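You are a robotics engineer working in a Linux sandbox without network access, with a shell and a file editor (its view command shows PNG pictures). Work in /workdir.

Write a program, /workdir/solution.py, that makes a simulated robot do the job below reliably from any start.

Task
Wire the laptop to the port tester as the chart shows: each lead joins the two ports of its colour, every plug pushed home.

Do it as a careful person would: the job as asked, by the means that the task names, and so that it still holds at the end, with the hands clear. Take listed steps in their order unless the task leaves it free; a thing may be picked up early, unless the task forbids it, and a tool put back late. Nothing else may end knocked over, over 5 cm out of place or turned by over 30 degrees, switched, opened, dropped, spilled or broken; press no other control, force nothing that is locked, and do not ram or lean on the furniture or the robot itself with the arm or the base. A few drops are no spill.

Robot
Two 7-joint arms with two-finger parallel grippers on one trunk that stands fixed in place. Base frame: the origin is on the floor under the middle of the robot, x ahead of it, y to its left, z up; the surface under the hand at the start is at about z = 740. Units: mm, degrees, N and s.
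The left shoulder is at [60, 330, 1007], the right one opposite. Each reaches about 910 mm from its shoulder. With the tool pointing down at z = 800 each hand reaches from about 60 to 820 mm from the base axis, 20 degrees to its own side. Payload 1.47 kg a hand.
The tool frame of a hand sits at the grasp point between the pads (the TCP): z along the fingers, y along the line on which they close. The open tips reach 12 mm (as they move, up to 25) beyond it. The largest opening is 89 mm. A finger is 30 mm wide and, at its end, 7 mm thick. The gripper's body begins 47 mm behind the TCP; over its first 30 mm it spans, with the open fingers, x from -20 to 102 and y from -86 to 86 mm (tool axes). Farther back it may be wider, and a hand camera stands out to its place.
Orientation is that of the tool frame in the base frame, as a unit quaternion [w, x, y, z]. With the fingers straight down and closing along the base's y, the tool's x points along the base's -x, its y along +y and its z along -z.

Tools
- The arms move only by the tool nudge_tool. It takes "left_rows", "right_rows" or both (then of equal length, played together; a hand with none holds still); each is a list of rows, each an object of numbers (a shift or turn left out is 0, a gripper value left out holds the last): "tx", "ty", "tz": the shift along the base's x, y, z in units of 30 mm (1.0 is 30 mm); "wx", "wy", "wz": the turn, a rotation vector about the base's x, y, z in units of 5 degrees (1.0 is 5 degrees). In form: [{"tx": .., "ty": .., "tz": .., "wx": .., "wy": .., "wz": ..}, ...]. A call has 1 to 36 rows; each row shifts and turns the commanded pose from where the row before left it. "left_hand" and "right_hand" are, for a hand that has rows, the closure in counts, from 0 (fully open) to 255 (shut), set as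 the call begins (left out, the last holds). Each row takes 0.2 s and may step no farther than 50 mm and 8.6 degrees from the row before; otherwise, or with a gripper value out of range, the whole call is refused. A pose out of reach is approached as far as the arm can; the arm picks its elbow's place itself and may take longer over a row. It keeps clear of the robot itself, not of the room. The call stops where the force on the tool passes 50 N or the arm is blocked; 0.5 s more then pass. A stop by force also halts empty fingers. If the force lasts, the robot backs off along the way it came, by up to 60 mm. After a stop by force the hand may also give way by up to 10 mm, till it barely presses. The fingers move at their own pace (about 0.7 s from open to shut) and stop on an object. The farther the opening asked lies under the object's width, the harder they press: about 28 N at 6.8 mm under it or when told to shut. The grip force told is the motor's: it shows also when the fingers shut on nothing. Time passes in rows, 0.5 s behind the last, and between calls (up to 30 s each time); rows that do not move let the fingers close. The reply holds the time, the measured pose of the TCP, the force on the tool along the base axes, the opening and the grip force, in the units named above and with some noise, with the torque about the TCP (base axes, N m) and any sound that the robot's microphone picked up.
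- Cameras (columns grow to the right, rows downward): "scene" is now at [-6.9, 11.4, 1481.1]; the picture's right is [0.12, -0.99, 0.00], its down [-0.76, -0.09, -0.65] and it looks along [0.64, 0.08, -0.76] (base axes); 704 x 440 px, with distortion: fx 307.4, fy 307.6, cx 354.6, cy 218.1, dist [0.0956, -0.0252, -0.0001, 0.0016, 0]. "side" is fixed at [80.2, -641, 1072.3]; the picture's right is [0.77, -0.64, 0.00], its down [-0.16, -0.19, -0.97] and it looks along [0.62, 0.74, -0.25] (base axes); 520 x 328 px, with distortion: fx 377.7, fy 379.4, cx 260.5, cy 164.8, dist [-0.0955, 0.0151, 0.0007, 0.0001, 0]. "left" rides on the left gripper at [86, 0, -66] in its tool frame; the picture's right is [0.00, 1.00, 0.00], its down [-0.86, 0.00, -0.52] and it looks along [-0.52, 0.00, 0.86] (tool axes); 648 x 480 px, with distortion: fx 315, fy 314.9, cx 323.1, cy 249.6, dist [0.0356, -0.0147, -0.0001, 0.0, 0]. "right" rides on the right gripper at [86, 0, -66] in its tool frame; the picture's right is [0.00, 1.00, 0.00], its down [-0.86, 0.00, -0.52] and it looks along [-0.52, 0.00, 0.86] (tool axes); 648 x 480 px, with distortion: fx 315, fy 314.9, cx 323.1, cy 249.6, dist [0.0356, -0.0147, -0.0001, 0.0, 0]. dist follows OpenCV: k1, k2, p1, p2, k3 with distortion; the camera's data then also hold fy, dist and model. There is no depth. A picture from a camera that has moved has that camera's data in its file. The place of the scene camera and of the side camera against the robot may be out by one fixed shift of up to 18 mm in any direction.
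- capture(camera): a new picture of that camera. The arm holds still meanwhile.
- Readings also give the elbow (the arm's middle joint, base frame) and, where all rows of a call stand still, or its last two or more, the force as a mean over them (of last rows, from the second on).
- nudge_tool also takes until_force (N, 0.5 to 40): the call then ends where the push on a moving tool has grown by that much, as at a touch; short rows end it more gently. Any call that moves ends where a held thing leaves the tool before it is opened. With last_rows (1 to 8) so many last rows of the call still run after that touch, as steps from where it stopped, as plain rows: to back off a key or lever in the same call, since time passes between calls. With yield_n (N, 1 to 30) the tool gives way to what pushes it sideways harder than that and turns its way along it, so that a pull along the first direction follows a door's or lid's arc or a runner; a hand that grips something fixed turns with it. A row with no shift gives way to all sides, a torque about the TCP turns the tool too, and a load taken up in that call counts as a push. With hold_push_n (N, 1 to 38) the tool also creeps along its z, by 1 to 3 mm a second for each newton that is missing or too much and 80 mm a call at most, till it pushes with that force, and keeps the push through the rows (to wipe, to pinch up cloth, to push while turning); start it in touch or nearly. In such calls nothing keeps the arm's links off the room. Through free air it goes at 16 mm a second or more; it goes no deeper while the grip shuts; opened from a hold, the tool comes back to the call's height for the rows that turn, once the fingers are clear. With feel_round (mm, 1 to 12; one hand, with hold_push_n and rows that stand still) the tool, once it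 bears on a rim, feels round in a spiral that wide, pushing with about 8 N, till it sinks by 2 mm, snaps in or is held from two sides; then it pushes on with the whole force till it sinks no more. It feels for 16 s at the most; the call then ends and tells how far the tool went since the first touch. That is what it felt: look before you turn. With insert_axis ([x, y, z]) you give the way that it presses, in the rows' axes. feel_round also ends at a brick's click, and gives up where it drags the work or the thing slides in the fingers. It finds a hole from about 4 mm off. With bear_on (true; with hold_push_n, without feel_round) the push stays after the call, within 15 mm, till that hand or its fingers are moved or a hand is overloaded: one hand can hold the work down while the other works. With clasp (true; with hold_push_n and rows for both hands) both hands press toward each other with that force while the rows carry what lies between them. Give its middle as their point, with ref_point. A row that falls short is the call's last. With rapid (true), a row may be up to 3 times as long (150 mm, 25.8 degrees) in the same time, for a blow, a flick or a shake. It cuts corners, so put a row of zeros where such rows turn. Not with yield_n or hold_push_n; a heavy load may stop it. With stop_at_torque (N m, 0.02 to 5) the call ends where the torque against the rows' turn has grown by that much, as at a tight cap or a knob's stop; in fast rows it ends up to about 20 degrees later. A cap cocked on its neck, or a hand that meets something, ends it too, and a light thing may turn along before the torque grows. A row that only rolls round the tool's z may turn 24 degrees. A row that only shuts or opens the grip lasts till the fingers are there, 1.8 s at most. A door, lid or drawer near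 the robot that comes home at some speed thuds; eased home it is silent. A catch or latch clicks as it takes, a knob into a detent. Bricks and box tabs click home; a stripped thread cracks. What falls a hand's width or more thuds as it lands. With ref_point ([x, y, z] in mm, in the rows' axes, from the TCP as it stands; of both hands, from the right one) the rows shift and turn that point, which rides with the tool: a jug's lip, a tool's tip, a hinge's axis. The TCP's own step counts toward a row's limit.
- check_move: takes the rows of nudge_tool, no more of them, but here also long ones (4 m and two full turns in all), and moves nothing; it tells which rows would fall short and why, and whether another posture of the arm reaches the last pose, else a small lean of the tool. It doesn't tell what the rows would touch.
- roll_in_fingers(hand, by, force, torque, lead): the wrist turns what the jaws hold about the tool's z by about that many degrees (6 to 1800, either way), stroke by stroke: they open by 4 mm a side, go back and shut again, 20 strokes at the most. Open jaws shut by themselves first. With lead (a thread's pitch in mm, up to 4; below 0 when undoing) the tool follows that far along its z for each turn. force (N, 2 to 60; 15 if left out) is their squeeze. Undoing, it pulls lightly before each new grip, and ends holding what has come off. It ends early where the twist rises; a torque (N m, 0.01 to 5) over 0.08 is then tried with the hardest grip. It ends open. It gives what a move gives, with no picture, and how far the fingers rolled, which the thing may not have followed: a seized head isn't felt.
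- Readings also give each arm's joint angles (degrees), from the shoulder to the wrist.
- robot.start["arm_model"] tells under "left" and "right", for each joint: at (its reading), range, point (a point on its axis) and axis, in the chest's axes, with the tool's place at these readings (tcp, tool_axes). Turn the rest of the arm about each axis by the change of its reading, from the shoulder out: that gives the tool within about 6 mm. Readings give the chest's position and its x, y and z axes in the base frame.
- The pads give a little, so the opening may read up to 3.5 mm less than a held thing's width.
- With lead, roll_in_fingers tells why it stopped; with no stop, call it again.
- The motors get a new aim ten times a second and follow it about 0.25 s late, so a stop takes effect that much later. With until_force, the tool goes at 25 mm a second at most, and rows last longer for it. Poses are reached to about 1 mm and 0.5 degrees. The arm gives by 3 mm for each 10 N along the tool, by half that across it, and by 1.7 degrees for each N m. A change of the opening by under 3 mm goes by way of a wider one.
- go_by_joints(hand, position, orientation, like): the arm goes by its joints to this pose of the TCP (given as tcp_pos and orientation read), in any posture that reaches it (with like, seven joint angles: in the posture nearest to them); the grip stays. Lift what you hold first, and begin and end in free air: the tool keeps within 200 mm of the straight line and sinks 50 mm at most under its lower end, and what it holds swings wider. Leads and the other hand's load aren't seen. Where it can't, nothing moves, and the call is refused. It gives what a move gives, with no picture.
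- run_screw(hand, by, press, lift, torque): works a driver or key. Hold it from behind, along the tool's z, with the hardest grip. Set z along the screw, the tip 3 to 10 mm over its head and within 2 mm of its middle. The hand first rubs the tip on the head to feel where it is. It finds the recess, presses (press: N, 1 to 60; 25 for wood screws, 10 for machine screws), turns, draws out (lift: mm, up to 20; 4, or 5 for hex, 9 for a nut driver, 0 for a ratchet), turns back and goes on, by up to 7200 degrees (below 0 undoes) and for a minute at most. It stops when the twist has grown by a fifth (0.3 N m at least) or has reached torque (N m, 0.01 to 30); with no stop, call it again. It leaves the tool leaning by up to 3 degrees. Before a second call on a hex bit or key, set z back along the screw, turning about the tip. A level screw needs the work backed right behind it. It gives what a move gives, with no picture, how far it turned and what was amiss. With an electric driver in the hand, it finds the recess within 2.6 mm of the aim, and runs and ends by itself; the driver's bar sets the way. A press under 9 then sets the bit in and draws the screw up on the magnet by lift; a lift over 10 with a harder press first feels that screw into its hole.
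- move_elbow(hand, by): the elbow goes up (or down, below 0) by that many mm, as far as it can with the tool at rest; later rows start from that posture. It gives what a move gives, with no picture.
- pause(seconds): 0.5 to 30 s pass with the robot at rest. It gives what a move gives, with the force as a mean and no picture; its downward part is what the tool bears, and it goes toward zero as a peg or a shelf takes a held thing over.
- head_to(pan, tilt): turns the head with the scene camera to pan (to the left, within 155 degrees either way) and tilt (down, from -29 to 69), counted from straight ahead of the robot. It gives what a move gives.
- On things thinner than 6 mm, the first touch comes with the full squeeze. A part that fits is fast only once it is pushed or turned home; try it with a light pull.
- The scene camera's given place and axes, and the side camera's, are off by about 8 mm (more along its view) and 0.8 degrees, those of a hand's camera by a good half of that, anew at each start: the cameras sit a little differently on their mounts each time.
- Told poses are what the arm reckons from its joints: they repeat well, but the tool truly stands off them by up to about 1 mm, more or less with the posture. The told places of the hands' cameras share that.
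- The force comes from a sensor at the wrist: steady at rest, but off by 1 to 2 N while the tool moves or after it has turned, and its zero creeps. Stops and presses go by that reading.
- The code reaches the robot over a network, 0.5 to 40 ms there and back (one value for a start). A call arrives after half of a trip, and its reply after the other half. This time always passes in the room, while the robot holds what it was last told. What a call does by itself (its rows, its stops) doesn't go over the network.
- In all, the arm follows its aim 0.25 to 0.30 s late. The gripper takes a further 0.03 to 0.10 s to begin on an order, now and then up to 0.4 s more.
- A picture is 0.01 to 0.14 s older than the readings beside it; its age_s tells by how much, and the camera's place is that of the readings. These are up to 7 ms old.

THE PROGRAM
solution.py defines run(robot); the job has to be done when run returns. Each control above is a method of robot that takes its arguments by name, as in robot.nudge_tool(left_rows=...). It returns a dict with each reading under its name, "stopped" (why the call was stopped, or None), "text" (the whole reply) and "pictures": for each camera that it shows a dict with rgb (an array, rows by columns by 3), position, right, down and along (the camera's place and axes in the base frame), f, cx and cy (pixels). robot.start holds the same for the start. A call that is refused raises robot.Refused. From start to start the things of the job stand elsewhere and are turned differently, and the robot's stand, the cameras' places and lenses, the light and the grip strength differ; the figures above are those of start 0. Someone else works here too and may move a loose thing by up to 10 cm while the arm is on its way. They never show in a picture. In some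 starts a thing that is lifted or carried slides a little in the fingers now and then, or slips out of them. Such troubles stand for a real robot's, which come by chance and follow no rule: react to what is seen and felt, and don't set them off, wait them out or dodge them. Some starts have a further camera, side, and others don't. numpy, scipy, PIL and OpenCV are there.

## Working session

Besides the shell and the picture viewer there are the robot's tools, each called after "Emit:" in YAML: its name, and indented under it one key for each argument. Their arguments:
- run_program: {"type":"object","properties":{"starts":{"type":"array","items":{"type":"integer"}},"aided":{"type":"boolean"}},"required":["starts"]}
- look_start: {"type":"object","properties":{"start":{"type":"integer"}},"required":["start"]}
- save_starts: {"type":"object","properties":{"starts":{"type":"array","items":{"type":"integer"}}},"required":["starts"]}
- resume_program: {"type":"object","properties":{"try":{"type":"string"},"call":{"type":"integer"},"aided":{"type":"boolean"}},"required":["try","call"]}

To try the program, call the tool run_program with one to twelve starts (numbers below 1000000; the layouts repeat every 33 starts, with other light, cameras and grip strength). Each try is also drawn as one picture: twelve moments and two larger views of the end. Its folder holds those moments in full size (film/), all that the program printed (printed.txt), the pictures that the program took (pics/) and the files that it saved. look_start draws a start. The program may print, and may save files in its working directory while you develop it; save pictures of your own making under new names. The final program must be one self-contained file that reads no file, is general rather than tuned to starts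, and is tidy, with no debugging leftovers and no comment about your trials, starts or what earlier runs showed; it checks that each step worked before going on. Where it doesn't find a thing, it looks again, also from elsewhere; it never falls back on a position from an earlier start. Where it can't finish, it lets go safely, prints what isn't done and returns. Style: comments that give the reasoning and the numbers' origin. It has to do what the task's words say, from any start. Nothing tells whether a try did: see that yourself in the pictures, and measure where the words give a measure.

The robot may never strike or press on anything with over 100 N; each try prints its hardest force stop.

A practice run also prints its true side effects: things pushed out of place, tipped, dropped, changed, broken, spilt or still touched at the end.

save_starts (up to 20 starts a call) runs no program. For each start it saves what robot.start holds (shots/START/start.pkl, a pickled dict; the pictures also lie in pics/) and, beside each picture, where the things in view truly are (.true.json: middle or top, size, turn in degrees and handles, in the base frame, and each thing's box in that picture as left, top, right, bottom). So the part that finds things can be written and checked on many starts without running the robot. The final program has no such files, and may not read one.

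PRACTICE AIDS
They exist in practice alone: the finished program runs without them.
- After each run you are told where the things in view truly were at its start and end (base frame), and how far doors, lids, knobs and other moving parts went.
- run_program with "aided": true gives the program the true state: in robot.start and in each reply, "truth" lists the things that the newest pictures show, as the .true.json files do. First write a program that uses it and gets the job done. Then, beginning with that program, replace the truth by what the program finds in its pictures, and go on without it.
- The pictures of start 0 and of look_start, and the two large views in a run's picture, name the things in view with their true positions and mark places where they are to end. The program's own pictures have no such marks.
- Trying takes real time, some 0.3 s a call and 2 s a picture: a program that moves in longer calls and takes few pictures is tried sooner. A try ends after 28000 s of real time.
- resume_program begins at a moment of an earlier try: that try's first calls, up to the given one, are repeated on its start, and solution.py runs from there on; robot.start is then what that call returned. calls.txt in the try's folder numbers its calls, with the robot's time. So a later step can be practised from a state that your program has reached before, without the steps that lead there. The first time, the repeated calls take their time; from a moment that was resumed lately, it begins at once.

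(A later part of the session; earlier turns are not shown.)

Emit:
run_program:
  starts: [135,136,138,140,141,144,147,148,149,153,154,156]

```text
start 135: the program ran to its end; ended at 743 s after 364 calls; force stops 0; side effects: none; picture: runs/034_start135/film.png
truly, at the start (base frame, mm): yellow lead middle [645.0, -390.0, 743.0]; yellow plug middle [792.0, -354.0, 746.0], turned -76.0 degrees; yellow plug middle [498.0, -427.0, 746.0], turned -76.0 degrees; blue lead middle [713.0, 340.0, 743.0]; blue plug middle [861.0, 301.0, 746.0], turned -104.0 degrees; blue plug middle [564.0, 377.0, 746.0], turned -104.0 degrees; purple lead middle [644.0, 109.0, 744.0]; purple plug middle [795.0, 111.0, 745.0], turned -87.0 degrees; purple plug middle [493.0, 101.0, 745.0], turned -86.0 degrees; red lead middle [731.0, -427.0, 743.0]; red plug middle [879.0, -394.0, 745.0], turned -77.0 degrees; red plug middle [583.0, -461.0, 745.0], turned -77.0 degrees; white lead middle [733.0, 241.0, 743.0]; white plug middle [884.0, 242.0, 745.0], turned -90.0 degrees; white plug middle [581.0, 243.0, 745.0], turned -90.0 degrees; orange lead middle [599.0, -288.0, 743.0]
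truly, at the end (base frame, mm): yellow lead middle [563.0, 19.0, 769.0]; yellow plug middle [596.0, -27.0, 766.0], turned -90.0 degrees; yellow plug middle [677.0, 36.0, 806.0], turned 90.0 degrees; blue lead middle [564.0, -47.0, 775.0]; blue plug middle [598.0, -111.0, 766.0], turned -90.0 degrees; blue plug middle [678.0, -6.0, 806.0], turned 90.0 degrees; purple lead middle [562.0, -35.0, 782.0]; purple plug middle [596.0, 15.0, 766.0], turned 91.0 degrees; purple plug middle [676.0, -48.0, 806.0], turned -91.0 degrees; red lead middle [564.0, -144.0, 791.0]; red plug middle [676.0, -90.0, 806.0], turned -90.0 degrees; red plug middle [596.0, -195.0, 766.0], turned 90.0 degrees; white lead middle [566.0, -108.0, 774.0]; white plug middle [676.0, -132.0, 806.0], turned -90.0 degrees; white plug middle [596.0, -69.0, 766.0], turned 90.0 degrees; orange lead middle [566.0, -221.0, 791.0]
All seven leads are wired, every plug home.

start 136: the program ran to its end; ended at 772 s after 379 calls; force stops 0; side effects: none; picture: runs/034_start136/film.png
truly, at the start (base frame, mm): yellow lead middle [623.0, -317.0, 744.0]; yellow plug middle [769.0, -356.0, 746.0], turned -101.0 degrees; yellow plug middle [479.0, -272.0, 746.0], turned -104.0 degrees; blue lead middle [623.0, 290.0, 743.0]; blue plug middle [776.0, 278.0, 746.0], turned -94.0 degrees; blue plug middle [470.0, 299.0, 746.0], turned -94.0 degrees; purple lead middle [599.0, 147.0, 744.0]; purple plug middle [744.0, 110.0, 746.0], turned -110.0 degrees; purple plug middle [449.0, 157.0, 745.0], turned -91.0 degrees; red lead middle [652.0, -411.0, 743.0]; red plug middle [804.0, -404.0, 745.0], turned -87.0 degrees; red plug middle [501.0, -419.0, 745.0], turned -87.0 degrees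; white lead middle [705.0, 136.0, 743.0]; white plug middle [849.0, 180.0, 745.0], turned -77.0 degrees; white plug middle [559.0, 94.0, 745.0], turned -74.0 degrees; orange lead middle [634.0, -315.0, 743.0]
truly, at the end (base frame, mm): yellow lead middle [564.0, 19.0, 768.0]; yellow plug middle [597.0, -27.0, 766.0], turned -90.0 degrees; yellow plug middle [677.0, 36.0, 806.0], turned 90.0 degrees; blue lead middle [566.0, -49.0, 769.0]; blue plug middle [598.0, -111.0, 766.0], turned -90.0 degrees; blue plug middle [678.0, -6.0, 806.0], turned 90.0 degrees; purple lead middle [564.0, -25.0, 769.0]; purple plug middle [676.0, -48.0, 807.0], turned -90.0 degrees; purple plug middle [596.0, 15.0, 766.0], turned 90.0 degrees; red lead middle [574.0, -120.0, 776.0]; red plug middle [676.0, -90.0, 806.0], turned -90.0 degrees; red plug middle [596.0, -195.0, 766.0], turned 90.0 degrees; white lead middle [567.0, -111.0, 769.0]; white plug middle [676.0, -132.0, 807.0], turned -90.0 degrees; white plug middle [596.0, -69.0, 766.0], turned 90.0 degrees; orange lead middle [565.0, -214.0, 797.0]
All seven leads are wired, every plug home.

start 138: the program ran to its end; ended at 950 s after 468 calls; force stops 0; side effects: none; picture: runs/034_start138/film.png
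truly, at the start (base frame, mm): yellow lead middle [675.0, -316.0, 743.0]; yellow plug middle [826.0, -306.0, 746.0], turned -86.0 degrees; yellow plug middle [523.0, -325.0, 746.0], turned -86.0 degrees; blue lead middle [723.0, 256.0, 743.0]; blue plug middle [876.0, 251.0, 746.0], turned -91.0 degrees; blue plug middle [569.0, 257.0, 746.0], turned -91.0 degrees; purple lead middle [607.0, 209.0, 743.0]; purple plug middle [757.0, 195.0, 745.0], turned -94.0 degrees; purple plug middle [455.0, 218.0, 745.0], turned -94.0 degrees; red lead middle [605.0, -390.0, 743.0]; red plug middle [757.0, -383.0, 745.0], turned -88.0 degrees; red plug middle [454.0, -396.0, 745.0], turned -88.0 degrees; white lead middle [640.0, 352.0, 743.0]; white plug middle [779.0, 293.0, 745.0], turned -113.0 degrees; white plug middle [501.0, 413.0, 745.0], turned -113.0 degrees; orange lead middle [627.0, -177.0, 743.0]
truly, at the end (base frame, mm): yellow lead middle [562.0, 118.0, 772.0]; yellow plug middle [597.0, 73.0, 766.0], turned -90.0 degrees; yellow plug middle [677.0, 136.0, 806.0], turned 90.0 degrees; blue lead middle [567.0, 52.0, 767.0]; blue plug middle [598.0, -11.0, 766.0], turned -90.0 degrees; blue plug middle [678.0, 94.0, 806.0], turned 90.0 degrees; purple lead middle [569.0, 102.0, 792.0]; purple plug middle [676.0, 52.0, 806.0], turned -90.0 degrees; purple plug middle [596.0, 115.0, 765.0], turned 90.0 degrees; red lead middle [568.0, -23.0, 771.0]; red plug middle [676.0, 10.0, 806.0], turned -90.0 degrees; red plug middle [596.0, -95.0, 766.0], turned 90.0 degrees; white lead middle [564.0, -16.0, 772.0]; white plug middle [676.0, -32.0, 806.0], turned -90.0 degrees; white plug middle [597.0, 31.0, 766.0], turned 90.0 degrees; orange lead middle [575.0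, -83.0, 773.0]
All seven leads are wired, every plug home.

start 140: the program ran to its end; ended at 722 s after 359 calls; force stops 0; side effects: none; picture: runs/034_start140/film.png
truly, at the start (base frame, mm): yellow lead middle [665.0, -205.0, 743.0]; yellow plug middle [816.0, -222.0, 746.0], turned -96.0 degrees; yellow plug middle [514.0, -189.0, 746.0], turned -96.0 degrees; blue lead middle [697.0, 484.0, 743.0]; blue plug middle [850.0, 477.0, 746.0], turned -92.0 degrees; blue plug middle [544.0, 488.0, 746.0], turned -92.0 degrees; purple lead middle [613.0, 287.0, 743.0]; purple plug middle [760.0, 325.0, 745.0], turned -75.0 degrees; purple plug middle [467.0, 246.0, 745.0], turned -75.0 degrees; red lead middle [731.0, -266.0, 743.0]; red plug middle [878.0, -229.0, 745.0], turned -76.0 degrees; red plug middle [585.0, -304.0, 745.0], turned -76.0 degrees; white lead middle [648.0, 429.0, 743.0]; white plug middle [799.0, 443.0, 745.0], turned -85.0 degrees; white plug middle [497.0, 418.0, 745.0], turned -85.0 degrees; orange lead middle [616.0, -123.0, 743.0]
truly, at the end (base frame, mm): yellow lead middle [562.0, 219.0, 771.0]; yellow plug middle [597.0, 173.0, 766.0], turned -90.0 degrees; yellow plug middle [677.0, 236.0, 806.0], turned 90.0 degrees; blue lead middle [565.0, 151.0, 771.0]; blue plug middle [598.0, 89.0, 766.0], turned -90.0 degrees; blue plug middle [678.0, 194.0, 806.0], turned 90.0 degrees; purple lead middle [569.0, 201.0, 797.0]; purple plug middle [676.0, 152.0, 807.0], turned -90.0 degrees; purple plug middle [596.0, 215.0, 766.0], turned 90.0 degrees; red lead middle [564.0, 55.0, 790.0]; red plug middle [676.0, 110.0, 806.0], turned -90.0 degrees; red plug middle [596.0, 5.0, 766.0], turned 90.0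 degrees; white lead middle [568.0, 119.0, 788.0]; white plug middle [677.0, 68.0, 806.0], turned -90.0 degrees; white plug middle [597.0, 131.0, 766.0], turned 90.0 degrees; orange lead middle [568.0, -24.0, 793.0]
All seven leads are wired, every plug home.

start 141: the program ran to its end; ended at 895 s after 447 calls; force stops 0; side effects: none; picture: runs/034_start141/film.png
truly, at the start (base frame, mm): yellow lead middle [647.0, -309.0, 743.0]; yellow plug middle [796.0, -337.0, 746.0], turned -97.0 degrees; yellow plug middle [498.0, -287.0, 746.0], turned -92.0 degrees; blue lead middle [708.0, 406.0, 743.0]; blue plug middle [860.0, 384.0, 746.0], turned -98.0 degrees; blue plug middle [555.0, 425.0, 746.0], turned -98.0 degrees; purple lead middle [637.0, 234.0, 743.0]; purple plug middle [784.0, 272.0, 745.0], turned -75.0 degrees; purple plug middle [491.0, 192.0, 745.0], turned -75.0 degrees; red lead middle [612.0, -319.0, 744.0]; red plug middle [759.0, -283.0, 745.0], turned -79.0 degrees; red plug middle [466.0, -344.0, 745.0], turned -89.0 degrees; white lead middle [599.0, 300.0, 743.0]; white plug middle [743.0, 348.0, 745.0], turned -72.0 degrees; white plug middle [455.0, 255.0, 745.0], turned -72.0 degrees; orange lead middle [732.0, -308.0, 744.0]
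truly, at the end (base frame, mm): yellow lead middle [563.0, 119.0, 771.0]; yellow plug middle [597.0, 73.0, 766.0], turned -90.0 degrees; yellow plug middle [677.0, 136.0, 806.0], turned 90.0 degrees; blue lead middle [566.0, 53.0, 767.0]; blue plug middle [598.0, -11.0, 766.0], turned -90.0 degrees; blue plug middle [678.0, 94.0, 806.0], turned 90.0 degrees; purple lead middle [569.0, 93.0, 809.0]; purple plug middle [676.0, 52.0, 807.0], turned -90.0 degrees; purple plug middle [596.0, 115.0, 766.0], turned 90.0 degrees; red lead middle [568.0, -23.0, 771.0]; red plug middle [676.0, 10.0, 806.0], turned -90.0 degrees; red plug middle [596.0, -95.0, 766.0], turned 90.0 degrees; white lead middle [573.0, -22.0, 765.0]; white plug middle [676.0, -32.0, 806.0], turned -90.0 degrees; white plug middle [596.0, 31.0, 766.0], turned 90.0 degrees; orange lead middle [566.0, -93.0, 771.0]
All seven leads are wired, every plug home.

start 144: the program ran to its end; ended at 1817 s after 946 calls; force stops 0; side effects: none; picture: runs/034_start144/film.png
truly, at the start (base frame, mm): yellow lead middle [639.0, -193.0, 743.0]; yellow plug middle [790.0, -205.0, 746.0], turned -95.0 degrees; yellow plug middle [487.0, -182.0, 746.0], turned -94.0 degrees; blue lead middle [675.0, 508.0, 743.0]; blue plug middle [828.0, 504.0, 746.0], turned -91.0 degrees; blue plug middle [521.0, 509.0, 746.0], turned -91.0 degrees; purple lead middle [618.0, 310.0, 743.0]; purple plug middle [769.0, 317.0, 745.0], turned -87.0 degrees; purple plug middle [466.0, 300.0, 745.0], turned -87.0 degrees; red lead middle [671.0, -309.0, 743.0]; red plug middle [822.0, -300.0, 745.0], turned -87.0 degrees; red plug middle [520.0, -318.0, 745.0], turned -87.0 degrees; white lead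 middle [714.0, 411.0, 743.0]; white plug middle [865.0, 415.0, 745.0], turned -89.0 degrees; white plug middle [562.0, 409.0, 745.0], turned -89.0 degrees; orange lead middle [739.0, -135.0, 743.0]
truly, at the end (base frame, mm): yellow lead middle [561.0, 214.0, 772.0]; yellow plug middle [597.0, 173.0, 766.0], turned -90.0 degrees; yellow plug middle [677.0, 236.0, 806.0], turned 90.0 degrees; blue lead middle [566.0, 150.0, 771.0]; blue plug middle [598.0, 89.0, 766.0], turned -90.0 degrees; blue plug middle [679.0, 194.0, 806.0], turned 90.0 degrees; purple lead middle [575.0, 207.0, 786.0]; purple plug middle [676.0, 152.0, 806.0], turned -90.0 degrees; purple plug middle [596.0, 215.0, 766.0], turned 90.0 degrees; red lead middle [574.0, 38.0, 805.0]; red plug middle [676.0, 110.0, 806.0], turned -89.0 degrees; red plug middle [596.0, 5.0, 767.0], turned 90.0 degrees; white lead middle [584.0, 103.0, 812.0]; white plug middle [676.0, 68.0, 806.0], turned 90.0 degrees; white plug middle [596.0, 131.0, 766.0], turned 90.0 degrees; orange lead middle [567.0, -23.0, 794.0]
All seven leads are wired, every plug home.

start 147: the program ran to its end; ended at 840 s after 426 calls; force stops 0; side effects: none; picture: runs/034_start147/film.png
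truly, at the start (base frame, mm): yellow lead middle [612.0, -326.0, 743.0]; yellow plug middle [764.0, -334.0, 746.0], turned -93.0 degrees; yellow plug middle [461.0, -318.0, 746.0], turned -93.0 degrees; blue lead middle [716.0, 382.0, 743.0]; blue plug middle [862.0, 334.0, 746.0], turned -108.0 degrees; blue plug middle [569.0, 427.0, 746.0], turned -108.0 degrees; purple lead middle [626.0, 201.0, 743.0]; purple plug middle [777.0, 215.0, 745.0], turned -84.0 degrees; purple plug middle [475.0, 184.0, 745.0], turned -84.0 degrees; red lead middle [731.0, -325.0, 743.0]; red plug middle [872.0, -270.0, 745.0], turned -69.0 degrees; red plug middle [590.0, -380.0, 745.0], turned -69.0 degrees; white lead middle [644.0, 341.0, 743.0]; white plug middle [794.0, 326.0, 745.0], turned -96.0 degrees; white plug middle [493.0, 359.0, 745.0], turned -96.0 degrees; orange lead middle [626.0, -248.0, 743.0]
truly, at the end (base frame, mm): yellow lead middle [589.0, 67.0, 787.0]; yellow plug middle [597.0, 73.0, 767.0], turned -89.0 degrees; yellow plug middle [677.0, 135.0, 806.0], turned 92.0 degrees; blue lead middle [571.0, 55.0, 768.0]; blue plug middle [598.0, -11.0, 766.0], turned -90.0 degrees; blue plug middle [678.0, 94.0, 806.0], turned 90.0 degrees; purple lead middle [562.0, 72.0, 769.0]; purple plug middle [676.0, 52.0, 806.0], turned -90.0 degrees; purple plug middle [596.0, 115.0, 765.0], turned 90.0 degrees; red lead middle [564.0, -45.0, 791.0]; red plug middle [677.0, 10.0, 806.0], turned -90.0 degrees; red plug middle [596.0, -95.0, 766.0], turned 90.0 degrees; white lead middle [571.0, 19.0, 774.0]; white plug middle [677.0, -32.0, 806.0], turned -90.0 degrees; white plug middle [596.0, 31.0, 766.0], turned 90.0 degrees; orange lead middle [564.0,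 -92.0, 770.0]
All seven leads are wired, every plug home.

start 148: the program ran to its end; ended at 760 s after 376 calls; force stops 0; side effects: none; picture: runs/034_start148/film.png
truly, at the start (base frame, mm): yellow lead middle [694.0, -407.0, 743.0]; yellow plug middle [844.0, -433.0, 746.0], turned -100.0 degrees; yellow plug middle [545.0, -381.0, 746.0], turned -100.0 degrees; blue lead middle [725.0, 337.0, 743.0]; blue plug middle [876.0, 366.0, 746.0], turned -79.0 degrees; blue plug middle [575.0, 305.0, 746.0], turned -79.0 degrees; purple lead middle [640.0, 90.0, 743.0]; purple plug middle [791.0, 93.0, 745.0], turned -88.0 degrees; purple plug middle [488.0, 84.0, 745.0], turned -88.0 degrees; red lead middle [739.0, -463.0, 743.0]; red plug middle [885.0, -505.0, 745.0], turned -106.0 degrees; red plug middle [594.0, -421.0, 745.0], turned -106.0 degrees; white lead middle [596.0, 207.0, 743.0]; white plug middle [747.0, 201.0, 745.0], turned -93.0 degrees; white plug middle [445.0, 216.0, 745.0], turned -93.0 degrees; orange lead middle [620.0, -341.0, 743.0]
truly, at the end (base frame, mm): yellow lead middle [564.0, 18.0, 768.0]; yellow plug middle [596.0, -27.0, 766.0], turned -90.0 degrees; yellow plug middle [677.0, 36.0, 806.0], turned 90.0 degrees; blue lead middle [566.0, -51.0, 768.0]; blue plug middle [598.0, -111.0, 766.0], turned -90.0 degrees; blue plug middle [678.0, -6.0, 806.0], turned 90.0 degrees; purple lead middle [562.0, -27.0, 770.0]; purple plug middle [676.0, -48.0, 805.0], turned -90.0 degrees; purple plug middle [596.0, 15.0, 766.0], turned 90.0 degrees; red lead middle [574.0, -119.0, 776.0]; red plug middle [676.0, -90.0, 806.0], turned -90.0 degrees; red plug middle [596.0, -195.0, 766.0], turned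 90.0 degrees; white lead middle [566.0, -114.0, 771.0]; white plug middle [676.0, -132.0, 807.0], turned -90.0 degrees; white plug middle [596.0, -69.0, 767.0], turned 90.0 degrees; orange lead middle [570.0, -227.0, 785.0]
All seven leads are wired, every plug home.

start 149: the program ran to its end; ended at 1699 s after 914 calls; force stops 0; side effects: none; picture: runs/034_start149/film.png
truly, at the start (base frame, mm): yellow lead middle [723.0, -303.0, 743.0]; yellow plug middle [874.0, -286.0, 746.0], turned -84.0 degrees; yellow plug middle [573.0, -320.0, 746.0], turned -84.0 degrees; blue lead middle [693.0, 342.0, 745.0]; blue plug middle [841.0, 384.0, 747.0], turned -71.0 degrees; blue plug middle [543.0, 308.0, 746.0], turned -80.0 degrees; purple lead middle [715.0, 247.0, 743.0]; purple plug middle [866.0, 238.0, 745.0], turned -93.0 degrees; purple plug middle [564.0, 254.0, 745.0], turned -95.0 degrees; red lead middle [653.0, -360.0, 743.0]; red plug middle [803.0, -381.0, 745.0], turned -98.0 degrees; red plug middle [503.0, -339.0, 745.0], turned -98.0 degrees; white lead middle [735.0, 365.0, 743.0]; white plug middle [872.0, 301.0, 745.0], turned -110.0 degrees; white plug middle [599.0, 434.0, 745.0], turned -111.0 degrees; orange lead middle [643.0, -200.0, 743.0]
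truly, at the end (base frame, mm): yellow lead middle [563.0, 119.0, 771.0]; yellow plug middle [597.0, 73.0, 766.0], turned -90.0 degrees; yellow plug middle [677.0, 136.0, 806.0], turned 90.0 degrees; blue lead middle [566.0, 52.0, 767.0]; blue plug middle [598.0, -11.0, 766.0], turned -90.0 degrees; blue plug middle [679.0, 94.0, 806.0], turned 90.0 degrees; purple lead middle [569.0, 101.0, 795.0]; purple plug middle [676.0, 52.0, 807.0], turned -90.0 degrees; purple plug middle [596.0, 115.0, 766.0], turned 90.0 degrees; red lead middle [568.0, -22.0, 771.0]; red plug middle [676.0, 10.0, 806.0], turned -90.0 degrees; red plug middle [596.0, -95.0, 766.0], turned 90.0 degrees; white lead middle [571.0, -21.0, 776.0]; white plug middle [676.0, -32.0, 807.0], turned -90.0 degrees; white plug middle [597.0, 31.0, 766.0], turned 90.0 degrees; orange lead middle [571.0, -86.0, 772.0]
Not done: the green plug is not in the tester; the green plug is not in the laptop

start 153: the program ran to its end; ended at 740 s after 368 calls; force stops 0; side effects: none; picture: runs/034_start153/film.png
truly, at the start (base frame, mm): yellow lead middle [679.0, -395.0, 743.0]; yellow plug middle [830.0, -393.0, 746.0], turned -93.0 degrees; yellow plug middle [531.0, -422.0, 746.0], turned -73.0 degrees; blue lead middle [696.0, 317.0, 743.0]; blue plug middle [849.0, 320.0, 746.0], turned -88.0 degrees; blue plug middle [542.0, 310.0, 746.0], turned -88.0 degrees; purple lead middle [723.0, 119.0, 743.0]; purple plug middle [873.0, 143.0, 745.0], turned -80.0 degrees; purple plug middle [574.0, 91.0, 745.0], turned -80.0 degrees; red lead middle [728.0, -462.0, 743.0]; red plug middle [875.0, -499.0, 745.0], turned -104.0 degrees; red plug middle [581.0, -426.0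, 745.0], turned -104.0 degrees; white lead middle [702.0, 239.0, 743.0]; white plug middle [853.0, 223.0, 745.0], turned -97.0 degrees; white plug middle [552.0, 258.0, 745.0], turned -97.0 degrees; orange lead middle [608.0, -356.0, 743.0]
truly, at the end (base frame, mm): yellow lead middle [563.0, 17.0, 771.0]; yellow plug middle [597.0, -27.0, 766.0], turned -90.0 degrees; yellow plug middle [677.0, 36.0, 806.0], turned 90.0 degrees; blue lead middle [574.0, -41.0, 772.0]; blue plug middle [598.0, -111.0, 766.0], turned -91.0 degrees; blue plug middle [678.0, -6.0, 806.0], turned 89.0 degrees; purple lead middle [565.0, -25.0, 767.0]; purple plug middle [676.0, -48.0, 807.0], turned -90.0 degrees; purple plug middle [596.0, 15.0, 765.0], turned 90.0 degrees; red lead middle [567.0, -122.0, 776.0]; red plug middle [676.0, -90.0, 806.0], turned -90.0 degrees; red plug middle [596.0, -195.0, 767.0], turned 90.0 degrees; white lead middle [566.0, -114.0, 770.0]; white plug middle [676.0, -132.0, 807.0], turned -90.0 degrees; white plug middle [596.0, -69.0, 766.0], turned 90.0 degrees; orange lead middle [568.0, -224.0, 793.0]
All seven leads are wired, every plug home.

start 154: the program ran to its end; ended at 756 s after 365 calls; force stops 0; side effects: none; picture: runs/034_start154/film.png
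truly, at the start (base frame, mm): yellow lead middle [685.0, -405.0, 743.0]; yellow plug middle [827.0, -460.0, 746.0], turned -113.0 degrees; yellow plug middle [547.0, -342.0, 746.0], turned -120.0 degrees; blue lead middle [629.0, 241.0, 743.0]; blue plug middle [781.0, 266.0, 746.0], turned -80.0 degrees; blue plug middle [479.0, 213.0, 746.0], turned -80.0 degrees; purple lead middle [615.0, 39.0, 743.0]; purple plug middle [766.0, 48.0, 745.0], turned -86.0 degrees; purple plug middle [464.0, 26.0, 745.0], turned -86.0 degrees; red lead middle [703.0, -546.0, 743.0]; red plug middle [848.0, -590.0, 745.0], turned -107.0 degrees; red plug middle [558.0, -503.0, 745.0], turned -107.0 degrees; white lead middle [682.0, 145.0, 743.0]; white plug middle [833.0, 140.0, 745.0], turned -92.0 degrees; white plug middle [531.0, 153.0, 745.0], turned -92.0 degrees; orange lead middle [605.0, -437.0, 744.0]
truly, at the end (base frame, mm): yellow lead middle [564.0, -82.0, 767.0]; yellow plug middle [597.0, -127.0, 766.0], turned -90.0 degrees; yellow plug middle [677.0, -64.0, 806.0], turned 90.0 degrees; blue lead middle [566.0, -150.0, 769.0]; blue plug middle [598.0, -211.0, 766.0], turned -90.0 degrees; blue plug middle [678.0, -106.0, 806.0], turned 90.0 degrees; purple lead middle [561.0, -127.0, 774.0]; purple plug middle [676.0, -148.0, 806.0], turned -90.0 degrees; purple plug middle [596.0, -85.0, 766.0], turned 90.0 degrees; red lead middle [569.0, -239.0, 773.0]; red plug middle [676.0, -190.0, 806.0], turned -90.0 degrees; red plug middle [596.0, -295.0, 766.0], turned 89.0 degrees; white lead middle [564.0, -219.0, 772.0]; white plug middle [676.0, -233.0, 806.0], turned -89.0 degrees; white plug middle [596.0, -169.0, 766.0], turned 90.0 degrees; orange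 lead middle [564.0, -314.0, 795.0]
All seven leads are wired, every plug home.

start 156: the program ran to its end; ended at 844 s after 414 calls; force stops 0; side effects: none; picture: runs/034_start156/film.png
truly, at the start (base frame, mm): yellow lead middle [697.0, -318.0, 743.0]; yellow plug middle [846.0, -336.0, 746.0], turned -110.0 degrees; yellow plug middle [547.0, -334.0, 746.0], turned -82.0 degrees; blue lead middle [708.0, 387.0, 743.0]; blue plug middle [851.0, 331.0, 746.0], turned -111.0 degrees; blue plug middle [565.0, 440.0, 746.0], turned -111.0 degrees; purple lead middle [592.0, 160.0, 743.0]; purple plug middle [736.0, 206.0, 745.0], turned -72.0 degrees; purple plug middle [449.0, 110.0, 745.0], turned -72.0 degrees; red lead middle [599.0, -298.0, 744.0]; red plug middle [737.0, -354.0, 745.0], turned -119.0 degrees; red plug middle [451.0, -269.0, 745.0], turned -96.0 degrees; white lead middle [679.0, 260.0, 743.0]; white plug middle [823.0, 218.0, 745.0], turned -98.0 degrees; white plug middle [542.0, 324.0, 745.0], turned -114.0 degrees; orange lead middle [600.0, -238.0, 743.0]
truly, at the end (base frame, mm): yellow lead middle [589.0, 69.0, 787.0]; yellow plug middle [596.0, 73.0, 767.0], turned -89.0 degrees; yellow plug middle [677.0, 136.0, 806.0], turned 91.0 degrees; blue lead middle [572.0, 54.0, 766.0]; blue plug middle [598.0, -11.0, 766.0], turned -90.0 degrees; blue plug middle [678.0, 94.0, 806.0], turned 90.0 degrees; purple lead middle [565.0, 75.0, 766.0]; purple plug middle [676.0, 52.0, 806.0], turned -89.0 degrees; purple plug middle [596.0, 115.0, 766.0], turned 90.0 degrees; red lead middle [564.0, -45.0, 793.0]; red plug middle [676.0, 10.0, 807.0], turned -90.0 degrees; red plug middle [597.0, -95.0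, 766.0], turned 90.0 degrees; white lead middle [570.0, 19.0, 775.0]; white plug middle [676.0, -31.0, 806.0], turned -91.0 degrees; white plug middle [596.0, 31.0, 766.0], turned 91.0 degrees; orange lead middle [567.0, -124.0, 792.0]
All seven leads are wired, every plug home.
```

```bash
cd /workdir && ls runs/034_start149/pics | wc -l; ls runs/034_start149/pics | sed -n '1,6p;$p'; head -c 600 runs/034_start149/calls.txt; cat runs/034_start149/pics/$(ls runs/034_start149/pics | grep json | tail -1)
```

```text
646
000_left.json
000_left.png
000_right.json
000_right.png
000_scene.json
000_scene.png
975_right.png
1 1.9 s go_by_joints
2 3.2 s go_by_joints
3 4.0 s nudge_tool
4 4.0 s capture
5 5.4 s nudge_tool
6 5.4 s capture
7 10.7 s nudge_tool
8 13.7 s nudge_tool
9 13.7 s capture
10 15.5 s nudge_tool
11 15.5 s capture
12 17.3 s nudge_tool
13 17.3 s capture
14 20.1 s nudge_tool
15 20.1 s capture
16 22.9 s nudge_tool
17 22.9 s capture
18 25.7 s nudge_tool
19 25.8 s capture
20 27.9 s nudge_tool
21 32.0 s nudge_tool
22 33.4 s nudge_tool
23 38.8 s nudge_tool
24 43.0 s nudge_tool
25 43.0 s capture
26 45.8 s nudge_tool
27 45.8 s capture
28 48.6 s nudge_tool
29 48.6 s capture
30 51.4 s nudge_tool
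31 51.4 s capt{"position": [558.8, -78.5, 986.7], "right": [0.0841, 0.9965, -0.002], "down": [0.8551, -0.0711, 0.5134], "along": [0.5116, -0.0449, -0.8581], "f": 315.0, "cx": 323.1, "cy": 249.6, "fy": 314.9, "dist": [0.0356, -0.0147, -0.0001, 0.0, 0], "model": "radial", "age_s": 0.042}
```

View /workdir/runs/034_start149/film.png

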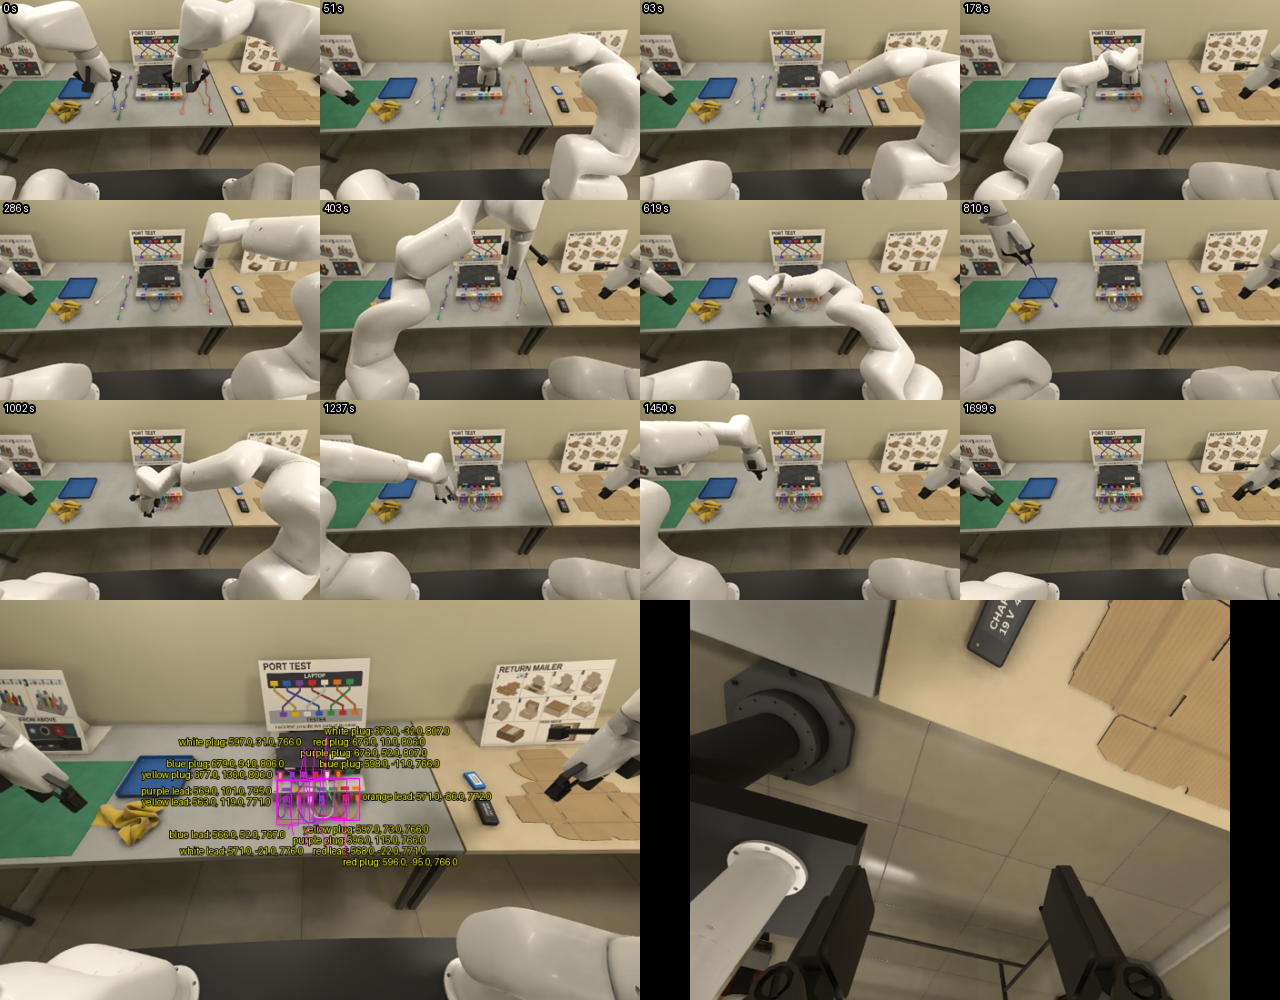

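```bash
cd /workdir && cmp solution.py dev/final_a.py && wc -l solution.py && ls runs | tail -20 && ls runs/034_start149 && ls runs/034_start149/pics | wc -l && cat runs/034_start149/printed.txt && cat dev/mont.py
```

```text
1698 solution.py
033_start11
033_start14
033_start18
033_start2
033_start20
033_start26
033_start29
033_start7
034_start135
034_start136
034_start138
034_start140
034_start141
034_start144
034_start147
034_start148
034_start149
034_start153
034_start154
034_start156
calls.txt
film
film.png
pics
printed.txt
solution.py
646
Not done: the green plug is not in the tester; the green plug is not in the laptop
import sys,pickle,cv2,numpy as np
# usage: mont.py out cols scale [crop=x0,y0,x1,y1] files...
out,cols,sc=sys.argv[1],int(sys.argv[2]),float(sys.argv[3]); fs=sys.argv[4:]; crop=None
if fs[0].startswith('crop='): crop=list(map(int,fs[0][5:].split(','))); fs=fs[1:]
ims=[]
for f in fs:
    im=cv2.imdecode(pickle.load(open(f,'rb'))['rgb'],1)[:,:,::-1] if f.endswith('pkl') else cv2.imread(f)
    if crop: im=im[crop[1]:crop[3],crop[0]:crop[2]]
    im=cv2.resize(np.ascontiguousarray(im),None,fx=sc,fy=sc,interpolation=cv2.INTER_CUBIC if sc>1 else cv2.INTER_AREA)
    cv2.putText(im,f.split('/')[-1][:-4],(4,16),0,.5,(0,255,255),1)
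    ims.append(im)
H=max(i.shape[0] for i in ims);W=max(i.shape[1] for i in ims)
o=np.zeros((H*((len(ims)+cols-1)//cols),W*cols,3),np.uint8)
for k,i in enumerate(ims): o[k//cols*H:k//cols*H+i.shape[0],k%cols*W:k%cols*W+i.shape[1]]=i
cv2.imwrite('/workdir/view/'+out+'.png',o)
```

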